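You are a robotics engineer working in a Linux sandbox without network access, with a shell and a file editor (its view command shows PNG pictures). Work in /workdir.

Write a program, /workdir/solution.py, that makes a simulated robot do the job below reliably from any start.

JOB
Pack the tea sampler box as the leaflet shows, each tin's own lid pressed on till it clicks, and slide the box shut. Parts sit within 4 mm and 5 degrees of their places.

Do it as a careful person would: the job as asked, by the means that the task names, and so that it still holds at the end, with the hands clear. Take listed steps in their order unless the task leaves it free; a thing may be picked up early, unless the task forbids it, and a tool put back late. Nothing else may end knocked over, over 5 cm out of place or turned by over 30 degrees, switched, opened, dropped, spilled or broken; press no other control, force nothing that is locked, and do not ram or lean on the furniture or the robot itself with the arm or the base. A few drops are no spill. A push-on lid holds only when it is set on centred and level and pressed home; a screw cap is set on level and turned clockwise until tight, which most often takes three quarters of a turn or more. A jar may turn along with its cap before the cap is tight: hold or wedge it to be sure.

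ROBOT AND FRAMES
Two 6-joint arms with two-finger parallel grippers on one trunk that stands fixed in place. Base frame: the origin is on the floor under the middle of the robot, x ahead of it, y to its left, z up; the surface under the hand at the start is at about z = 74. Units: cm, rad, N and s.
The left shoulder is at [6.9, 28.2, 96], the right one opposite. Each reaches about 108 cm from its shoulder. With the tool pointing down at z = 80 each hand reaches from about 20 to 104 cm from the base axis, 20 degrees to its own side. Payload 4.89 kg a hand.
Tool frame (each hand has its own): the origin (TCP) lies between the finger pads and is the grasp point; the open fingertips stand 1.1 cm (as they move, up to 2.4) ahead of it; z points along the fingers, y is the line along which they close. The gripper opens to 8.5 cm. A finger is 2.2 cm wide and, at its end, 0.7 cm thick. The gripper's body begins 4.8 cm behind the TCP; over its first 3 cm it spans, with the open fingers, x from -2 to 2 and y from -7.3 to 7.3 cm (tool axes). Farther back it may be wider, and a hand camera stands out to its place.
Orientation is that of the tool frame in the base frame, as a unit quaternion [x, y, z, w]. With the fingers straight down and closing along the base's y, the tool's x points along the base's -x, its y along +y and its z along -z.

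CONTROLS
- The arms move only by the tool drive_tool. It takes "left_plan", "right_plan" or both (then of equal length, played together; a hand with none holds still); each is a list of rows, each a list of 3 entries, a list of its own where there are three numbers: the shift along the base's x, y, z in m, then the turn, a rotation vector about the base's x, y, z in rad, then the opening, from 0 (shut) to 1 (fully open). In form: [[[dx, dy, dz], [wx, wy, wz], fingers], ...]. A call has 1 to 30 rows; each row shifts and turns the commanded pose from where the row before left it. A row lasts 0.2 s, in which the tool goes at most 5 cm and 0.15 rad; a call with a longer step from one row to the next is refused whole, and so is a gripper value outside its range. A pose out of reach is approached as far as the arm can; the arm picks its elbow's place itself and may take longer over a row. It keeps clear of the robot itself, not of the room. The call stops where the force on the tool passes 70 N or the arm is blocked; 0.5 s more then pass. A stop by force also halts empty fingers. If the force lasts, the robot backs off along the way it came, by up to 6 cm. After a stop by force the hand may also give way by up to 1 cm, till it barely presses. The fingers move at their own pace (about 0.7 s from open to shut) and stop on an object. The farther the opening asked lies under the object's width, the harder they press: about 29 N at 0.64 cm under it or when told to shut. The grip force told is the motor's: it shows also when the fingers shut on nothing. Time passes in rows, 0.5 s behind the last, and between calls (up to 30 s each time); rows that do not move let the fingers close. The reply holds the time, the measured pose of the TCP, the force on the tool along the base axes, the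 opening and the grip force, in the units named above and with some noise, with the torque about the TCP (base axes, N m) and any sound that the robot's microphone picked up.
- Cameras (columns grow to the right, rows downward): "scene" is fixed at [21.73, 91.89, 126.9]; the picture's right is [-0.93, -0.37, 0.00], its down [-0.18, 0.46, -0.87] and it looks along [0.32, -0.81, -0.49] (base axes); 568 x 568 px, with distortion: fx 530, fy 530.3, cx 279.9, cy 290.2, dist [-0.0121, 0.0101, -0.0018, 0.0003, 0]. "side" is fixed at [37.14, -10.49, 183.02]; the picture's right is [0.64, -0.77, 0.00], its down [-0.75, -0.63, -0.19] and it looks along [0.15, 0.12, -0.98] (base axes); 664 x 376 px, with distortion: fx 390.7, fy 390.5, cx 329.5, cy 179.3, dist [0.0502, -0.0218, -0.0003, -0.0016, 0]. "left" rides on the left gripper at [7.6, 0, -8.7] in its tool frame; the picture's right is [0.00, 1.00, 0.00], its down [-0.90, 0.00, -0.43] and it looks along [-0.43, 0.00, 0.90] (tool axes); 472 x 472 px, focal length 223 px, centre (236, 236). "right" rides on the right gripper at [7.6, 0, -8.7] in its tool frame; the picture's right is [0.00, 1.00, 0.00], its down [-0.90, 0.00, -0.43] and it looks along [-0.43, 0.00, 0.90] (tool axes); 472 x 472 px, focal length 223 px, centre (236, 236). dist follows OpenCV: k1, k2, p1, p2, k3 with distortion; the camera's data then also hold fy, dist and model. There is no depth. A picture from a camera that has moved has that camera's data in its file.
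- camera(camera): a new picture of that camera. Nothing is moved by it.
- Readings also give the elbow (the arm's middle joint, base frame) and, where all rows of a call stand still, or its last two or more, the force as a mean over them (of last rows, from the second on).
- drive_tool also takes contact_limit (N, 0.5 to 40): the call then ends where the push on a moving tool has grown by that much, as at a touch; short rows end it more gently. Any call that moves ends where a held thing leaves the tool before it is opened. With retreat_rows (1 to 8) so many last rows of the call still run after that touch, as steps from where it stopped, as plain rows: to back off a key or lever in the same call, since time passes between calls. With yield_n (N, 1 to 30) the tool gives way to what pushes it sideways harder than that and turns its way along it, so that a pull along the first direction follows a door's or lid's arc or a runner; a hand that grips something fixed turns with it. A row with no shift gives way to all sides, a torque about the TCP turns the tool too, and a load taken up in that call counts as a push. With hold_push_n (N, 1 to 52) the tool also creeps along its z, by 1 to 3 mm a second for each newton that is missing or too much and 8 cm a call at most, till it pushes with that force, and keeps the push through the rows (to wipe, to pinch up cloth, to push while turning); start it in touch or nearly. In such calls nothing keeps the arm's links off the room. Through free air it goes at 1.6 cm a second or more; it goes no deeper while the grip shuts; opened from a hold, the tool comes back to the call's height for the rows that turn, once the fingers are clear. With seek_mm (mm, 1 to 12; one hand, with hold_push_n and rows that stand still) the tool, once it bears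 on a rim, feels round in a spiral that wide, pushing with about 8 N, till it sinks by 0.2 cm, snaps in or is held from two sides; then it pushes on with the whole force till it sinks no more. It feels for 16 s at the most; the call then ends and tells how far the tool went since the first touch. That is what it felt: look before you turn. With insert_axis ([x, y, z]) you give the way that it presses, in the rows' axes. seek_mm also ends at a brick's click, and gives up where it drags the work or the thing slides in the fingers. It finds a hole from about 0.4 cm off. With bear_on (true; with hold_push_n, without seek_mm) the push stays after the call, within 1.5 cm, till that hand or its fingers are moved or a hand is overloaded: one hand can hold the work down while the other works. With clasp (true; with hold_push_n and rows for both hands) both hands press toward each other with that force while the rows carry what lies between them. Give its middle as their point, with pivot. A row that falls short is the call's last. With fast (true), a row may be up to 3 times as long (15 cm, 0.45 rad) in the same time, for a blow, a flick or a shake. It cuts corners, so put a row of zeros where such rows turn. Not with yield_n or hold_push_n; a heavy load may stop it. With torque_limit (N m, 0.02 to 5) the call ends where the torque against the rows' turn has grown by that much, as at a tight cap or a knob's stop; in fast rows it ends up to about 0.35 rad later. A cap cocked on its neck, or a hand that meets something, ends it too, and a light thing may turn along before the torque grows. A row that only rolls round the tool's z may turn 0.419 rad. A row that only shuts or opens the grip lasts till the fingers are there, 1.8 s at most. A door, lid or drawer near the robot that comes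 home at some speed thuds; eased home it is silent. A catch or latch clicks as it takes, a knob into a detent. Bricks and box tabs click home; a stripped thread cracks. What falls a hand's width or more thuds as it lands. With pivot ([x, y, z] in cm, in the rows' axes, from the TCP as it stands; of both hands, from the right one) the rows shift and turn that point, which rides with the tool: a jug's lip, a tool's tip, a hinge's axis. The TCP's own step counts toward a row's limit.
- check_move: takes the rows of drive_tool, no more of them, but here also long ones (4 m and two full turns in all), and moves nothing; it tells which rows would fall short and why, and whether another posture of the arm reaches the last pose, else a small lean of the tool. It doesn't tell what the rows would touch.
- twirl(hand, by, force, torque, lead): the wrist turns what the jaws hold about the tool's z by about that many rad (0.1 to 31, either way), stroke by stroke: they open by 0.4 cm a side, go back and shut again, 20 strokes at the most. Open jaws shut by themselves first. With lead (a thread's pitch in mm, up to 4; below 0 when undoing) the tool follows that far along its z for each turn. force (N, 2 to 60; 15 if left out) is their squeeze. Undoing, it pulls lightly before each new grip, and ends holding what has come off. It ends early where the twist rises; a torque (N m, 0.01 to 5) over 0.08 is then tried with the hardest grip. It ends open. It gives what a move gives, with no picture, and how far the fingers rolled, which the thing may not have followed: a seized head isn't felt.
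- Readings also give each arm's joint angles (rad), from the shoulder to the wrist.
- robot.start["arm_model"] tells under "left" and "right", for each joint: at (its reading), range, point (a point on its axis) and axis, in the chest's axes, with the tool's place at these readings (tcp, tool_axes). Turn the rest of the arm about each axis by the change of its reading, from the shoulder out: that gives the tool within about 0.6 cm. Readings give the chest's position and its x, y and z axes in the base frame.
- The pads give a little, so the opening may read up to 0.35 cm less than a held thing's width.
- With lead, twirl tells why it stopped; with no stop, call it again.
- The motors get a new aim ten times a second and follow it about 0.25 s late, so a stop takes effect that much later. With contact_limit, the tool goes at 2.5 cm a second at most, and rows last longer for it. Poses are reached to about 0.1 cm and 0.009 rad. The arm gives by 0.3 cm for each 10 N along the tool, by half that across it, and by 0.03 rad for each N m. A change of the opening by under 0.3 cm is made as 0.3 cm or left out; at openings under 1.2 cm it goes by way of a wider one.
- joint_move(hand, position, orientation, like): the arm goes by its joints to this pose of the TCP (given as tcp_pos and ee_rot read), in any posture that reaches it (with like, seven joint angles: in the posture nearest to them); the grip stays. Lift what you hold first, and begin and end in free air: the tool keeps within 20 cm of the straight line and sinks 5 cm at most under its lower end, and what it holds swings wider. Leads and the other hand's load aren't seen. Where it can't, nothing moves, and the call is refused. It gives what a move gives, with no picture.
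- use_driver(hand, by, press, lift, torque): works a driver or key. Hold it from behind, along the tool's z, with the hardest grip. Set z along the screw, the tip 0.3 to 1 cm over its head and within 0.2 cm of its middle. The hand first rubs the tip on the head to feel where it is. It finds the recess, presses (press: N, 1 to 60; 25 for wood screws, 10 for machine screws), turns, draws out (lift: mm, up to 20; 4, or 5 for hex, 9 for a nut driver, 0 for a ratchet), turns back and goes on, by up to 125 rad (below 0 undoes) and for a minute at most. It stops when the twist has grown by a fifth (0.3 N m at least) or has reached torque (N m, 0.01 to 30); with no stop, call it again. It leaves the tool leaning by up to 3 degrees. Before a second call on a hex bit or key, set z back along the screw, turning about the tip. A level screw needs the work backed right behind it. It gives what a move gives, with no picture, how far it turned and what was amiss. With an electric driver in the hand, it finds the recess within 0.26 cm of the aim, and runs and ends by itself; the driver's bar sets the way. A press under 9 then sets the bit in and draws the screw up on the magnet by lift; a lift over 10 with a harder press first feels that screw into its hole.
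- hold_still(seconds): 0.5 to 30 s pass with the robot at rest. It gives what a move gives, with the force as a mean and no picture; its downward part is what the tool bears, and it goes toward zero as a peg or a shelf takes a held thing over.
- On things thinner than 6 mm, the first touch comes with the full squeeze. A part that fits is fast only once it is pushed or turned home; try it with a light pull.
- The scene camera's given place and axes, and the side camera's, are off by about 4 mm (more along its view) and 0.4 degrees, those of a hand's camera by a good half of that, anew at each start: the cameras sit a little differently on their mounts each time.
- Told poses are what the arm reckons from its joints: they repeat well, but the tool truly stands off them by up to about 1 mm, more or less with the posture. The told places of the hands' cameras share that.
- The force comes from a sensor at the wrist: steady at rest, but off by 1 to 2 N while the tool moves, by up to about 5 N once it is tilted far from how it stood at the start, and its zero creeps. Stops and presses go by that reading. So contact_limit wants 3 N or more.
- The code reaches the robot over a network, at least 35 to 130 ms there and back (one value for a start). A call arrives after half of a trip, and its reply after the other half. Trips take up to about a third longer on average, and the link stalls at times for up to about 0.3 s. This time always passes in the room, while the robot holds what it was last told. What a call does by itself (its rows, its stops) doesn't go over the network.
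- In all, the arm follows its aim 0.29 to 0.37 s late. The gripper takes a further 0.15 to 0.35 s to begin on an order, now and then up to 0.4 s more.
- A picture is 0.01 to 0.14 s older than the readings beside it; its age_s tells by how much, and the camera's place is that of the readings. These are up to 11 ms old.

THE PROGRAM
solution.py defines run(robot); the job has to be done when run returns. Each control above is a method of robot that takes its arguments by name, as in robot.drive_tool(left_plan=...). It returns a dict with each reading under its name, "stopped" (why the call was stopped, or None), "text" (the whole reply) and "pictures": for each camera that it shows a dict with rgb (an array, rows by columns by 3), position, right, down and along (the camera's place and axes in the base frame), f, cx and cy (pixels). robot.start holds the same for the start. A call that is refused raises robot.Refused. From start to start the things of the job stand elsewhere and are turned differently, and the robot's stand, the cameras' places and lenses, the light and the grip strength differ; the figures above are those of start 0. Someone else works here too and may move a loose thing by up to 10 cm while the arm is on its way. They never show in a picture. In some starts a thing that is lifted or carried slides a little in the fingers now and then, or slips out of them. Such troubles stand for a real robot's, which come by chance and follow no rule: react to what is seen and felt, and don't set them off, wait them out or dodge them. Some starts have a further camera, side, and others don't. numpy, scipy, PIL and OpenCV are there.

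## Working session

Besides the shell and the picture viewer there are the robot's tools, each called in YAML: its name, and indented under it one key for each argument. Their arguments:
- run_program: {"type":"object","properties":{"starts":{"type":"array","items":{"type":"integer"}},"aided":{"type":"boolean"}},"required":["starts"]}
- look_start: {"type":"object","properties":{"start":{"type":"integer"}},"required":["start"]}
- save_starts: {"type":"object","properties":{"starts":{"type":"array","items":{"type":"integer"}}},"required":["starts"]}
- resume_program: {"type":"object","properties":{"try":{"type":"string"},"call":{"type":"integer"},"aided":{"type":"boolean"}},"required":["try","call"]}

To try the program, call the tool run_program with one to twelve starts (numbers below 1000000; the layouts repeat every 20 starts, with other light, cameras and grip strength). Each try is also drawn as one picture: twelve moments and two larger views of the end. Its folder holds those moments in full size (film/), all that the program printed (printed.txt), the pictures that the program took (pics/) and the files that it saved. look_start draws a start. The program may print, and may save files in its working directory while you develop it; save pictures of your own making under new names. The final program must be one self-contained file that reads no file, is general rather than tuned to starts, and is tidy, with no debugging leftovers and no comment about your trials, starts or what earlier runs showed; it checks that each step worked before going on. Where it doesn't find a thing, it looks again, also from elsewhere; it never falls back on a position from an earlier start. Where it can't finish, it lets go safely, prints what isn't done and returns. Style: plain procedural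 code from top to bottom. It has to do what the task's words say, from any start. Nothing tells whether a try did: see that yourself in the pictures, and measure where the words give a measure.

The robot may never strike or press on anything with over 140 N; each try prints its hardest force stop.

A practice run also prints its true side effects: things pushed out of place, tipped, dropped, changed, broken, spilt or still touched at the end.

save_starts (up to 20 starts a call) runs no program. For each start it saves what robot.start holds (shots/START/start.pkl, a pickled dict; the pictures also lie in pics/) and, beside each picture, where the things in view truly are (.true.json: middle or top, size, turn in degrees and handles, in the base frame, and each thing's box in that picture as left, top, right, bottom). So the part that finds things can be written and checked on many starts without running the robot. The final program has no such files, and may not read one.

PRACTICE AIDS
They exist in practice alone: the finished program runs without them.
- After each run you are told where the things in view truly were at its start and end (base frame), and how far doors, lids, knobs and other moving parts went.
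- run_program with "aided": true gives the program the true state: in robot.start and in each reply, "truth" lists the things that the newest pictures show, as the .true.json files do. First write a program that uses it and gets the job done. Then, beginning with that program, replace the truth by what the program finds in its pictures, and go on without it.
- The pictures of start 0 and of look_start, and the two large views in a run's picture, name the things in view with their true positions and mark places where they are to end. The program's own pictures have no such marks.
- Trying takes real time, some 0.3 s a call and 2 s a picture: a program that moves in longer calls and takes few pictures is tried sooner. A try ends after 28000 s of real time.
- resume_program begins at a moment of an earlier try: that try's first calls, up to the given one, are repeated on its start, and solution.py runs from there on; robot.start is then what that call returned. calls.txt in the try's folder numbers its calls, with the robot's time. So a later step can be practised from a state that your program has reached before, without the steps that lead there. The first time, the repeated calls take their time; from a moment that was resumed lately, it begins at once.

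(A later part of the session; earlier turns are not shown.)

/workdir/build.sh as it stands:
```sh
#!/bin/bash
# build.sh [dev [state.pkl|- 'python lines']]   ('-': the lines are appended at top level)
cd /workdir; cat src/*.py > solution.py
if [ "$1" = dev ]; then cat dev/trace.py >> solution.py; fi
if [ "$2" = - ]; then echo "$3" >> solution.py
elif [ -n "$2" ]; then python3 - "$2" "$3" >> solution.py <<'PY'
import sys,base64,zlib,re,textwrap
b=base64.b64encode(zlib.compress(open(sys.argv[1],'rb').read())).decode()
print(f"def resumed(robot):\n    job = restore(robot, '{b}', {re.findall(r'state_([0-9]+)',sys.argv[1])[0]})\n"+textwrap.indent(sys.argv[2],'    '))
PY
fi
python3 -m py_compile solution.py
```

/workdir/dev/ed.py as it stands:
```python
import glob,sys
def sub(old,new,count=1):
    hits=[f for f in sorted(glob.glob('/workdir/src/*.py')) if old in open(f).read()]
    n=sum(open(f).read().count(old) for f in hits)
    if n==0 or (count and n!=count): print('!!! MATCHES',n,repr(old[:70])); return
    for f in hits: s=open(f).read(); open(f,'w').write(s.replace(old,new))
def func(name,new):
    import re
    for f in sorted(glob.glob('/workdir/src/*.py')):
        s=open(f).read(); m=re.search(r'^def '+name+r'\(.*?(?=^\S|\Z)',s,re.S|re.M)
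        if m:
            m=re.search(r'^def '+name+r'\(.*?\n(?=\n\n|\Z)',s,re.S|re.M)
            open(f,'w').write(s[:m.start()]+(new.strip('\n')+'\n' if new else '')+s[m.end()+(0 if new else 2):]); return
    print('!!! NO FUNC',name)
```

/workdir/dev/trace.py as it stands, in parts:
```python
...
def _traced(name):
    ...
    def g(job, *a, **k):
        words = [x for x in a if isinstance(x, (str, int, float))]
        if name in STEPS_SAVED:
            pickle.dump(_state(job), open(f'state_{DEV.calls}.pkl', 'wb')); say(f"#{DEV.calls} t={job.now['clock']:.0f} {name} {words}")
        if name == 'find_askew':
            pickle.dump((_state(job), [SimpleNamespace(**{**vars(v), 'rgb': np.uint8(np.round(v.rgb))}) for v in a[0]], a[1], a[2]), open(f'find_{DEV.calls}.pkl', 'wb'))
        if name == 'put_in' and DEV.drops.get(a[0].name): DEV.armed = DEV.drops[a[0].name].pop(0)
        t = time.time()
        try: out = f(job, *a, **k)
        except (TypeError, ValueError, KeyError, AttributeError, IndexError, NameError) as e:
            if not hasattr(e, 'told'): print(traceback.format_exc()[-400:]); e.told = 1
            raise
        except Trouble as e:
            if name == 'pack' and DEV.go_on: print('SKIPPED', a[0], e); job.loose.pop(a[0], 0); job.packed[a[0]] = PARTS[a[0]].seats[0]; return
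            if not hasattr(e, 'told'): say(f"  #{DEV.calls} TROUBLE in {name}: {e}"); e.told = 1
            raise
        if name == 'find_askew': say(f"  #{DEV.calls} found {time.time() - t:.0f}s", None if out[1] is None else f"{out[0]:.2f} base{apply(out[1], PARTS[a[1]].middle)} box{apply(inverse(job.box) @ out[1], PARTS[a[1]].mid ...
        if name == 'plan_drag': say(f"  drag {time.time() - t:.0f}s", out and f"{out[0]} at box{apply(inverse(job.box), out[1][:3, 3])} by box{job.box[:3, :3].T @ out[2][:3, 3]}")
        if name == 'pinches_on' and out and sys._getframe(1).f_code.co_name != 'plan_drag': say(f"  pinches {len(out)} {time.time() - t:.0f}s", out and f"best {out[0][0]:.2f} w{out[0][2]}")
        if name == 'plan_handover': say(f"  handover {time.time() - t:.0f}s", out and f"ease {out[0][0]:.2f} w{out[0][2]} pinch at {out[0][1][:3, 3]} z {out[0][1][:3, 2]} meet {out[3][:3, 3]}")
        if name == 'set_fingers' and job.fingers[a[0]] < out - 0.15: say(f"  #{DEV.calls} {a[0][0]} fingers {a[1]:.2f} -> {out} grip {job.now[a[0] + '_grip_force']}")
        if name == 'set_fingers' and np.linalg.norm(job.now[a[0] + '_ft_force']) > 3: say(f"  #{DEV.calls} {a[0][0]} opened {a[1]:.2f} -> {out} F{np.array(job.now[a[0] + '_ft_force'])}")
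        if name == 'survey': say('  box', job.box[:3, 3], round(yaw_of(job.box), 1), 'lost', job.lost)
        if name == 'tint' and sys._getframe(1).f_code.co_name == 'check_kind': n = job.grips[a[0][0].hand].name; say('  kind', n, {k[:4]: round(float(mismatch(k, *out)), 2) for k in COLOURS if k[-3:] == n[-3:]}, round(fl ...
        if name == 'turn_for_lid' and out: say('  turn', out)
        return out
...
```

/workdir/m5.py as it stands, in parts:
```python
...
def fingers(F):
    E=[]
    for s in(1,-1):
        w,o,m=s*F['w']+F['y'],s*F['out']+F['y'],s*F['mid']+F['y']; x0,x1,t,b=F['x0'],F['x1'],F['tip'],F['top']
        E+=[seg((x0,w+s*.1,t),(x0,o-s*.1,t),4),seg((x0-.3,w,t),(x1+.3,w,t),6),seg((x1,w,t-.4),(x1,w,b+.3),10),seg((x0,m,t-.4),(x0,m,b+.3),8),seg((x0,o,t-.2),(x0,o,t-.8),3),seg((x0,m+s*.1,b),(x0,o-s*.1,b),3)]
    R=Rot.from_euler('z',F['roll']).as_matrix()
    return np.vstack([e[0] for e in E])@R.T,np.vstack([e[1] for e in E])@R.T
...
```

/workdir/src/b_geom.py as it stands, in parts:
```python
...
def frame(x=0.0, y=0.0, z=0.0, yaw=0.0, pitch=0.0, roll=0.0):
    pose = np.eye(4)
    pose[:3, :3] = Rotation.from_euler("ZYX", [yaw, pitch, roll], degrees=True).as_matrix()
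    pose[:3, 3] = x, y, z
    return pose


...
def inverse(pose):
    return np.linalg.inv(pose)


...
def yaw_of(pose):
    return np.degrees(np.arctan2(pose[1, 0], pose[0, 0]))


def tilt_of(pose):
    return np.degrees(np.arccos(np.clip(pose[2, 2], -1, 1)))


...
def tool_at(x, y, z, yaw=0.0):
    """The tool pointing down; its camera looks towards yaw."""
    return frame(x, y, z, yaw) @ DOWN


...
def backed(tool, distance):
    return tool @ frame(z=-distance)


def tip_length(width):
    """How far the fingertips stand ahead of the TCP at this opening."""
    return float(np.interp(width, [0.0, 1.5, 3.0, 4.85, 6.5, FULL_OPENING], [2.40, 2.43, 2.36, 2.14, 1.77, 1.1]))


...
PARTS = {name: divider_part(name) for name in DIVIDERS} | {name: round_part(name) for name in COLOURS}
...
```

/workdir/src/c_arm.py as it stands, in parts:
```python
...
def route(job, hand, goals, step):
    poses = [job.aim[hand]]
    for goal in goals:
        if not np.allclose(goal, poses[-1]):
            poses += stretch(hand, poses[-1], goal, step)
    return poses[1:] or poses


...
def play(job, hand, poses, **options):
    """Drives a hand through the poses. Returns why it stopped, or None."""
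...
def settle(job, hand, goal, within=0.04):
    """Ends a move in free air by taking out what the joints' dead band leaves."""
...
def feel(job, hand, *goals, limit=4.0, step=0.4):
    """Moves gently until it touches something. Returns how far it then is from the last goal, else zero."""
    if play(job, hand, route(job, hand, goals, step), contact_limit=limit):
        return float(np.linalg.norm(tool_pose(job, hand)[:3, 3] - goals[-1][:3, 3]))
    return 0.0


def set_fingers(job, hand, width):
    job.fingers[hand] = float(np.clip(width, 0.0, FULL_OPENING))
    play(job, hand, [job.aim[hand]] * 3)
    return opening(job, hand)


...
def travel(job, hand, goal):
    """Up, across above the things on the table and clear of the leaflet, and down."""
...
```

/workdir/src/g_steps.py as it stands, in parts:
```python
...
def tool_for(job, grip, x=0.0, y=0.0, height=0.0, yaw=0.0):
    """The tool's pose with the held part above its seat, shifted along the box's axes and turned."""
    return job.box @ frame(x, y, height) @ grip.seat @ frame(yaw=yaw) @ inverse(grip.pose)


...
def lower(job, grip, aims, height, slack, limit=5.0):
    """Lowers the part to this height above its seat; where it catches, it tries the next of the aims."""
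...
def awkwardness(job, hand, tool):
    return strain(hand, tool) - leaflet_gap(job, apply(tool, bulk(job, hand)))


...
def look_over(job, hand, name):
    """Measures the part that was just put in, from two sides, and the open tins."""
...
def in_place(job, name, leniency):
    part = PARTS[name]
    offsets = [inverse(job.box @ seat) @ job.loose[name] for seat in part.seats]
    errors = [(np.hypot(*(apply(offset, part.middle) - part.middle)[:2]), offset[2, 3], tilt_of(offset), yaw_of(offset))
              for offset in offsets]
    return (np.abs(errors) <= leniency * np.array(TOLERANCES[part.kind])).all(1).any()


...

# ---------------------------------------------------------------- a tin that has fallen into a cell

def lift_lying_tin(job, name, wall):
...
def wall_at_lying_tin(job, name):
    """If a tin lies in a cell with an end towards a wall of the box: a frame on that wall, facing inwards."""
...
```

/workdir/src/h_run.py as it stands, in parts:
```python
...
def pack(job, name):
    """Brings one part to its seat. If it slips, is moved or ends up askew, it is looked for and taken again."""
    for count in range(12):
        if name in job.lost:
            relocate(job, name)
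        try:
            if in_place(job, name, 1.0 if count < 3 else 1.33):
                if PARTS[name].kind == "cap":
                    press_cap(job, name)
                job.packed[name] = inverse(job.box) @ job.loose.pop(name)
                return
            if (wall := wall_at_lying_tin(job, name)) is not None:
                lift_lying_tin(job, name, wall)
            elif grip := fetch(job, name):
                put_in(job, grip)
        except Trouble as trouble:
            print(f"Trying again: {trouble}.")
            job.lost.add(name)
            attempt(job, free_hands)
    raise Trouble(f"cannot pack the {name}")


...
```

```bash
cd /workdir && sed -n "/pack \['scoop'\]/,\$p" runs/043_start53/log.txt | cut -c1-200 | head -60; ls runs/043_start53/*.pkl | tr '\n' ' '; cat dev/exp.txt | head -60
```

```text
#534 t=891 pack ['scoop']
  #537 TRUE cacao tin (0.05 0.06 z2.5 t0)
  #537 spot SCOOP 1.00 [0.01 0.17 0.   0.   0.   0.05]
  #538 r lim 6.0 box[25.68 13.17  5.38] F[ 0.4 -0.8 -0.3] w0.8  
  #540 r lim 5.0 box[25.67 13.16  3.45] F[ 0.6 -0.1  0.6] w0.8  
  #541 r fingers -0.45 -> 0.29 grip 25.9
  #542 r lim None box[ 8.11 -2.55 10.92] F[ 0.1 -0.9  0. ] w0.99 TEST DROP: the held thing left the tool 
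  #542 TROUBLE in put_in: the scoop slipped out of the fingers
#542 t=915 relocate ['scoop']
#542 t=915 survey []
  #546 TRUE caddy scoop (0.11 -0.44 z1.5 t0 y0)
  box [70.22  5.51 73.98] -90.9 lost {'scoop'}
  #592 refind_box FILLED_BOX 0.86 [-0.12  0.08  0.    0.    0.   -0.2 ]
  #592 found 18s 0.55 base[69.79 -3.62 75.57] box[ 9.26 -0.34  1.54] tilt 2 yaw 179
  #594 r lim 6.0 box[ 7.97 -3.06  6.05] F[ 0.2 -0.6  1.6] w1.41  
  #598 r lim 5.0 box[ 8.05 -2.96  6.05] F[-0.7 -0.1  2.2] w1.41 row 3 (right hand): TOUCH 
  #599 TROUBLE in fetch: the fingers missed the scoop
#599 t=1010 relocate ['scoop']
#599 t=1010 survey []
  box [70.22  5.49 73.98] -90.9 lost {'scoop'}
  #649 refind_box FILLED_BOX 0.84 [-0.14  0.09  0.    0.    0.   -0.2 ]
  #649 found 11s 0.52 base[69.79 -3.62 75.61] box[ 9.26 -0.34  1.58] tilt 0 yaw 179
  #652 l lim 6.0 box[ 8.08 -2.75  6.01] F[-0.4  0.3  1.2] w1.28  
  #655 l lim 5.0 box[ 8.17 -2.85  5.97] F[-0.4  0.8  1.9] w1.28 row 3 (left hand): TOUCH 
  #656 TROUBLE in fetch: the fingers missed the scoop
#656 t=1105 relocate ['scoop']
#656 t=1105 survey []
  box [70.21  5.5  73.98] -91.0 lost {'scoop'}
  #705 refind_box FILLED_BOX 0.84 [-0.14  0.09  0.    0.    0.   -0.15]
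  #705 found 10s 0.53 base[69.78 -3.61 75.61] box[ 9.26 -0.34  1.58] tilt 0 yaw 179
  #707 r lim 6.0 box[ 8.14 -3.06  6.24] F[ 1.   0.2 -0.6] w1.28  
  #711 r lim 5.0 box[ 8.06 -2.91  6.  ] F[ 0.1 -0.5  1.8] w1.28 row 3 (right hand): TOUCH 
  #712 TROUBLE in fetch: the fingers missed the scoop
#712 t=1192 relocate ['scoop']
#712 t=1192 survey []
  box [70.21  5.5  73.98] -91.0 lost {'scoop'}
  #762 refind_box FILLED_BOX 0.87 [-0.14  0.09  0.    0.    0.   -0.17]
  #762 found 13s 0.50 base[69.78 -3.61 75.58] box[ 9.26 -0.33  1.55] tilt 1 yaw 179
  #767 l lim 6.0 box[ 8.15 -2.82  6.15] F[-0.2  1.3  1.7] w1.41  
  #769 l lim 5.0 box[ 8.16 -2.72  5.95] F[-0.2  0.9  2.1] w1.41 row 4 (left hand): TOUCH 
  #770 TROUBLE in fetch: the fingers missed the scoop
#770 t=1289 relocate ['scoop']
#770 t=1289 survey []
  box [70.22  5.5  73.98] -90.9 lost {'scoop'}
  #819 refind_box FILLED_BOX 0.87 [-0.13  0.09  0.    0.    0.   -0.2 ]
  #819 found 10s 0.51 base[69.79 -3.61 75.6 ] box[ 9.26 -0.34  1.58] tilt 0 yaw 179
  #821 r lim 6.0 box[ 8.11 -2.93  6.07] F[ 0.7 -0.4  0.6] w1.36  
  #823 r lim 5.0 box[ 8.1  -2.92  6.01] F[ 1.2 -0.5  1.6] w1.36 row 3 (right hand): TOUCH 
  #824 TROUBLE in fetch: the fingers missed the scoop
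#824 t=1370 relocate ['scoop']
#824 t=1370 survey []
  box [70.23  5.49 73.98] -91.0 lost {'scoop'}
  #874 refind_box FILLED_BOX 0.83 [-0.15  0.07  0.    0.    0.   -0.17]
  #874 found 11s 0.53 base[69.79 -3.61 75.59] box[ 9.25 -0.33  1.57] tilt 1 yaw 179
  #877 l lim 6.0 box[ 8.18 -2.78  6.13] F[-0.2  1.2  1.3] w1.31  
  #881 l lim 5.0 box[ 8.18 -2.85  5.93] F[-0.5  1.2  2.8] w1.31 row 3 (left hand): TOUCH 
  #882 TROUBLE in fetch: the fingers missed the scoop
#882 t=1472 relocate ['scoop']
#882 t=1472 survey []
  box [70.22  5.49 73.98] -90.9 lost {'scoop'}
runs/043_start53/find_1033.pkl runs/043_start53/find_1087.pkl runs/043_start53/find_1137.pkl runs/043_start53/find_1195.pkl runs/043_start53/find_497.pkl runs/043_start53/find_592.pkl runs/043_start53/find_649.pkl runs/043_start53/find_705.pkl runs/043_start53/find_762.pkl runs/043_start53/find_819.pkl runs/043_start53/find_874.pkl runs/043_start53/find_931.pkl runs/043_start53/find_983.pkl runs/043_start53/fits.pkl runs/043_start53/state_0.pkl runs/043_start53/state_1033.pkl runs/043_start53/state_105.pkl runs/043_start53/state_1087.pkl runs/043_start53/state_1137.pkl runs/043_start53/state_1144.pkl runs/043_start53/state_1145.pkl runs/043_start53/state_1200.pkl runs/043_start53/state_1228.pkl runs/043_start53/state_136.pkl runs/043_start53/state_162.pkl runs/043_start53/state_183.pkl runs/043_start53/state_202.pkl runs/043_start53/state_222.pkl runs/043_start53/state_242.pkl runs/043_start53/state_262.pkl runs/043_start53/state_284.pkl runs/043_start53/state_312.pkl runs/043_start53/state_339.pkl runs/043_start53/state_366.pkl runs/043_start53/state_392.pkl runs/043_start53/state_438.pkl runs/043_start53/state_447.pkl runs/043_start53/state_497.pkl runs/043_start53/state_52.pkl runs/043_start53/state_534.pkl runs/043_start53/state_542.pkl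 runs/043_start53/state_599.pkl runs/043_start53/state_656.pkl runs/043_start53/state_712.pkl runs/043_start53/state_77.pkl runs/043_start53/state_770.pkl runs/043_start53/state_824.pkl runs/043_start53/state_882.pkl runs/043_start53/state_931.pkl runs/043_start53/state_983.pkl def rep(t): print(t, "tip", apply(inverse(job.box)@tool_pose(job,h),(0,0,tip_length(opening(job,h)))), "w",opening(job,h), "F", job.box[:3,:3].T@np.array(job.now[h+"_ft_force"]), job.now[h+"_grip_force"], str(job.now["stopped"])[:20])
def at(u,v,z,w,yaw=-90): return job.box@tool_at(u,v,z+tip_length(w),yaw)
def tru():
    v=take(job,h); b=next(t for t in v.truth if t["name"]=="sampler box"); print("TRUE",[(apply(inverse(frame(*b["centre"][:2],74,b["yaw"])),t["centre"]),t["tilt"]) for t in v.truth if t["name"]==name])
take_on(job,h,job.box)
```

```bash
cd /workdir && python3 - <<'E'
exec(open('dev/ed.py').read())
func('insert_scoop','''
def insert_scoop(job, grip):
    """It goes down leaning a little away from the divider, which leaves the finger on that side room to open."""
    grip.seat = grip.seat @ frame(z=0.11, roll=-5.0)
    settle(job, grip.hand, tool_for(job, grip, 0.03, 0.08, 6.0), 0.06)
    return lower(job, grip, [(0.03, 0.08), (0.15, 0.08), (-0.1, 0.08), (0.1, 0.25), (0.1, -0.1)], 0.03, 0.8, 4.0)
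''')
E
./build.sh dev runs/050_start90/state_541.pkl 'DEV.most=DEV.calls+150; pack(job,"scoop"); print(DEV.log[-12:])'
```

```text
(no output)
```

resume_program:
  try: "050_start90"
  call: 541
  aided: true

```text
start 90: the program ran to its end; ended at 939 s after 22 calls; force stops 0; side effects: none; picture: runs/052_start90/film.png
truly, at the start (base frame, cm): sampler box middle [61.7, 3.1, 77.1], turned 88.0 degrees; long divider middle [60.6, -21.4, 76.4], turned -106.0 degrees; short divider middle [49.1, -18.0, 76.4], turned -106.0 degrees; short divider middle [52.9, -19.1, 76.4], turned -106.0 degrees; short divider middle [56.8, -20.2, 76.4], turned -106.0 degrees; rooibos tin middle [64.1, 41.8, 75.9], turned 73.0 degrees; mint tin middle [75.2, 27.0, 75.9], turned 165.0 degrees; hibiscus tin middle [76.4, 35.0, 75.9], turned -151.0 degrees; blue pea tin middle [76.0, 8.1, 75.9], turned -87.0 degrees; fennel tin middle [59.6, 51.8, 75.9], turned 138.0 degrees; cacao tin middle [72.3, 43.2, 75.9], turned -110.0 degrees; caddy scoop middle [44.4, -33.4, 74.9], turned -52.0 degrees; sliding lid middle [45.4, 4.0, 74.9], turned -90.0 degrees; rooibos lid middle [58.5, 21.7, 74.6], turned 53.0 degrees; mint lid middle [46.2, 22.6, 74.6], turned 93.0 degrees; hibiscus lid middle [52.5, 30.5, 74.6], turned 166.0 degrees
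truly, at the end (base frame, cm): sampler box middle [61.7, 3.0, 77.1], turned 88.0 degrees; long divider middle [61.7, 1.3, 76.4], turned 88.0 degrees; short divider middle [62.0, 9.3, 76.4], turned 178.0 degrees; short divider middle [61.8, 3.5, 76.4], turned 178.0 degrees; short divider middle [61.6, -2.3, 76.4], turned 178.0 degrees; rooibos tin middle [58.8, -5.1, 76.5], turned -22.0 degrees; mint tin middle [58.9, 0.7, 76.5], turned 164.0 degrees; hibiscus tin middle [59.0, 6.5, 76.5], turned -155.0 degrees; blue pea tin middle [64.4, -5.4, 76.5], turned -132.0 degrees; fennel tin middle [64.6, 0.3, 76.5], turned 133.0 degrees; cacao tin middle [64.8, 6.2, 76.5], turned -113.0 degrees; caddy scoop middle [62.2, 12.4, 75.5], turned 88.0 degrees; sliding lid middle [45.4, 4.0, 74.9], turned -90.0 degrees; rooibos lid middle [58.8, -5.1, 78.2], turned -176.0 degrees; mint lid middle [58.9, 0.7, 78.2], turned 91.0 degrees; hibiscus lid middle [59.0, 6.5, 78.2], turned 175.0 degrees
["#541 t=898 pack ['scoop']", '  #544 TRUE long divider (0.00 -0.06 z2.4 t0 y0); short divider6.3 (0.01 -0.08 z2.4 t0 y90); short divider0.5 (0.00 -0.08 z2.4 t0 y90); short divider-5.3 (-0.00 -0.09 z2.4 t0 y90); rooibos tin (0.00 -0.28 z2.5 t0); mint tin (0.00 -0.18 z2.5 t0); hibiscus tin (-0.10 -0.08 z2.5 t0); blue pea tin (-0.20 -0.10 z2.5 t0); fennel tin (-0.30 -0.10 z2.5 t0); cacao tin (-0.19 -0.09 z2.5 t0); rooibos lid (0.00 -0.28 z4.2 t0); mint lid (0.00 -0.18 z4.2 t0); hibiscus lid (-0.10 -0.08 z4.2 t0)', '  #544 spot SCOOP 0.82 [-0.    0.05  0.    0.    0.    1.11]', '  #545 r lim 6.0 box[-37.73  18.74   5.25] F[-0.1 -0.3  0.2] w0.83  ', '  #548 r lim 5.0 box[-37.79  18.7    3.28] F[ 0.1 -0.7  0.1] w0.83  ', '  #549 r fingers -0.45 -> 0.29 grip 37.5', '  #553 measure_grip SCOOP 0.75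 [-0.25 -0.07  0.58  0.31  0.23 -0.01]', '  #553 refind_box FILLED_BOX 0.94 [0.05 0.05 0.   0.   0.   0.04]', '  #555 r lim 4.0 box[ 8.45 -2.69  4.12] F[-0.2 -0.1  0.3] w0.29 row 20 (right hand): TOUCH ', '  #560 TRUE caddy scoop (0.21 -0.17 z1.5 t0 y0)', '  #563 refind_box FILLED_BOX 0.94 [-0.04  0.02  0.    0.    0.   -0.11]', '  #563 look_over SCOOP 0.71 [ 0.02  0.15  0.07 -0.3  -0.01  0.57]']
calls 563 clock 939.3
off: rootin 0.28 roolid 0.28 cadoop 0.27
```

```bash
cd /workdir && python3 - <<'E'
exec(open('dev/ed.py').read())
sub('''# ---------------------------------------------------------------- a tin that has fallen into a cell
''','''def scoop_needs_sliding(job, name):
    """Whether the scoop lies upright in its compartment, where the fingers can't take it, but not quite in its place."""
    offset = inverse(job.box @ PARTS[name].seats[0]) @ job.loose[name]
    x, y, z = offset[:3, 3]
    upright = abs(x) < 1.3 and abs(y) < 1.5 and z < 0.3 and tilt_of(offset) < 6 and abs(yaw_of(offset)) < 20
    return name == "scoop" and upright and (np.hypot(x, y) > 0.2 or abs(yaw_of(offset)) > 2.5) and job.nudged.count(name) < 3


def slide_scoop(job, name):
    """Spreads the fingertips inside its bowl and slides it home. The hand leans away from the box's end wall."""
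    hand, seat = job.worker, job.box @ PARTS[name].seats[0]
    holds = [frame(2.55, 0, 1.45, roll=6.0) @ tool_at(0, 0, tip_length(0), yaw) for yaw in (0, 180)]
    hold = min(holds, key=lambda hold: awkwardness(job, hand, seat @ hold))
    start = frame(*job.loose[name][:2, 3], seat[2, 3], yaw_of(job.loose[name])) @ hold
    job.fingers[hand] = 0.0
    job.nudged.append(name)
    travel(job, hand, backed(start, 5.0))
    settle(job, hand, backed(start, 1.2))
    if feel(job, hand, start, step=0.2) < 0.15:
        set_fingers(job, hand, 1.0)
        feel(job, hand, seat @ hold, limit=8.0, step=0.1)
        set_fingers(job, hand, 0.0)
        job.loose[name] = seat
    play(job, hand, route(job, hand, [backed(job.aim[hand], 5.0)], 1.5))
    look_over(job, hand, name)


# ---------------------------------------------------------------- a tin that has fallen into a cell
''')
sub('''            if in_place(job, name, 1.0 if count < 3 else 1.33):
''','''            if scoop_needs_sliding(job, name):
                slide_scoop(job, name)
            elif in_place(job, name, 1.0 if count < 3 else 1.33):
''')
sub('''            if (wall := wall_at_lying_tin(job, name)) is not None:''','''            elif (wall := wall_at_lying_tin(job, name)) is not None:''')
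E
sed -i "s/if name == 'set_fingers' and np.linalg.norm/if name == 'set_fingers' and job.fingers[a[0]] > out + 0.15: say(f\"  spread {a[1]} -> {out} grip {job.now[a[0] + '_grip_force']}\")\n        &/" dev/trace.py
./build.sh dev runs/043_start53/state_542.pkl 'DEV.most=DEV.calls+150; job.lost.add("scoop"); job.loose["scoop"]=job.box@frame(9,0,1); pack(job,"scoop"); print("\n".join(DEV.log[-22:]))'
```

```text
(no output)
```

resume_program:
  try: "043_start53"
  call: 542
  aided: true

```text
start 53: the program ran to its end; ended at 1022 s after 67 calls; force stops 0; side effects: none; picture: runs/053_start53/film.png
truly, at the start (base frame, cm): sampler box middle [70.5, 5.3, 77.1], turned -92.0 degrees; long divider middle [65.5, -26.2, 76.4], turned -89.0 degrees; short divider middle [53.5, -26.4, 76.4], turned -89.0 degrees; short divider middle [57.5, -26.3, 76.4], turned -89.0 degrees; short divider middle [61.5, -26.2, 76.4], turned -89.0 degrees; rooibos tin middle [70.1, 27.5, 75.9], turned -174.0 degrees; mint tin middle [85.0, 48.7, 75.9], turned -145.0 degrees; hibiscus tin middle [84.0, 36.1, 75.9], turned -70.0 degrees; blue pea tin middle [66.1, 37.7, 75.9], turned -96.0 degrees; fennel tin middle [81.6, 9.8, 75.9], turned -79.0 degrees; cacao tin middle [51.0, 30.8, 75.9], turned -64.0 degrees; caddy scoop middle [81.1, -18.5, 74.9], turned 69.0 degrees; sliding lid middle [53.2, 1.4, 74.9], turned -89.0 degrees; rooibos lid middle [74.8, 36.2, 74.6], turned 69.0 degrees; mint lid middle [59.3, 22.3, 74.6], turned -154.0 degrees; hibiscus lid middle [55.0, 44.7, 74.6], turned 50.0 degrees
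truly, at the end (base frame, cm): sampler box middle [70.4, 5.6, 77.1], turned -91.0 degrees; long divider middle [70.4, 7.3, 76.4], turned -91.0 degrees; short divider middle [70.2, -0.7, 76.4], turned 179.0 degrees; short divider middle [70.4, 5.1, 76.4], turned 179.0 degrees; short divider middle [70.5, 10.9, 76.4], turned 179.0 degrees; rooibos tin middle [73.4, 13.8, 76.5], turned -130.0 degrees; mint tin middle [73.3, 8.1, 76.5], turned -146.0 degrees; hibiscus tin middle [73.0, 2.0, 76.5], turned -71.0 degrees; blue pea tin middle [67.6, 13.8, 76.5], turned -142.0 degrees; fennel tin middle [67.5, 8.2, 76.5], turned -81.0 degrees; cacao tin middle [67.5, 2.2, 76.5], turned -64.0 degrees; caddy scoop middle [70.2, -3.6, 75.5], turned -92.0 degrees; sliding lid middle [53.0, 1.4, 74.9], turned -88.0 degrees; rooibos lid middle [73.4, 13.8, 78.2], turned 112.0 degrees; mint lid middle [73.3, 8.1, 78.2], turned -155.0 degrees; hibiscus lid middle [73.0, 2.0, 78.2], turned 47.0 degrees
#542 t=915 pack ['scoop']
#542 t=915 relocate ['scoop']
#542 t=915 survey []
  #546 TRUE long divider (0.00 -0.03 z2.4 t0 y0); short divider6.3 (0.00 -0.09 z2.4 t0 y-90); short divider0.5 (-0.00 0.01 z2.4 t0 y-90); short divider-5.3 (-0.00 0.01 z2.4 t0 y-90); rooibos tin (-0.05 -0.04 z2.5 t0); mint tin (-0.15 -0.04 z2.5 t0); hibiscus tin (0.15 -0.24 z2.5 t0); blue pea tin (0.05 -0.04 z2.5 t0); fennel tin (-0.15 -0.04 z2.5 t0); cacao tin (0.05 0.06 z2.5 t0); caddy scoop (0.11 -0.44 z1.5 t0 y0); rooibos lid (-0.05 -0.04 z4.2 t0); mint lid (-0.15 -0.04 z4.2 t0); hibiscus lid (0.15 -0.24 z4.2 t0)
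  box [70.22  5.5  73.98] -91.0 lost {'scoop'}
  #592 refind_box FILLED_BOX 0.83 [-0.14  0.08  0.    0.    0.   -0.19]
  #592 found 11s 0.55 base[69.79 -3.61 75.59] box[ 9.25 -0.33  1.56] tilt 0 yaw 179
  #599 r lim 4.0 box[ 9.07 -2.9   4.42] F[ 0.9 -0.4 -0.2] w0.0  
  #601 r lim 8.0 box[ 9.04 -2.56  4.41] F[ 0.6 -0.5 -0.3] w0.96  
  #606 TRUE caddy scoop (0.00 -0.04 z1.5 t0 y-1)
  #609 refind_box FILLED_BOX 0.89 [ 0.02  0.05  0.    0.    0.   -0.12]
  #609 look_over SCOOP 0.87 [ 0.04  0.    0.06  0.07  0.09 -0.7 ]
calls 609 clock 1021.9
off: hibtin 0.28 hiblid 0.28
```

```bash
cd /workdir && ./build.sh dev
```

```text
(no output)
```

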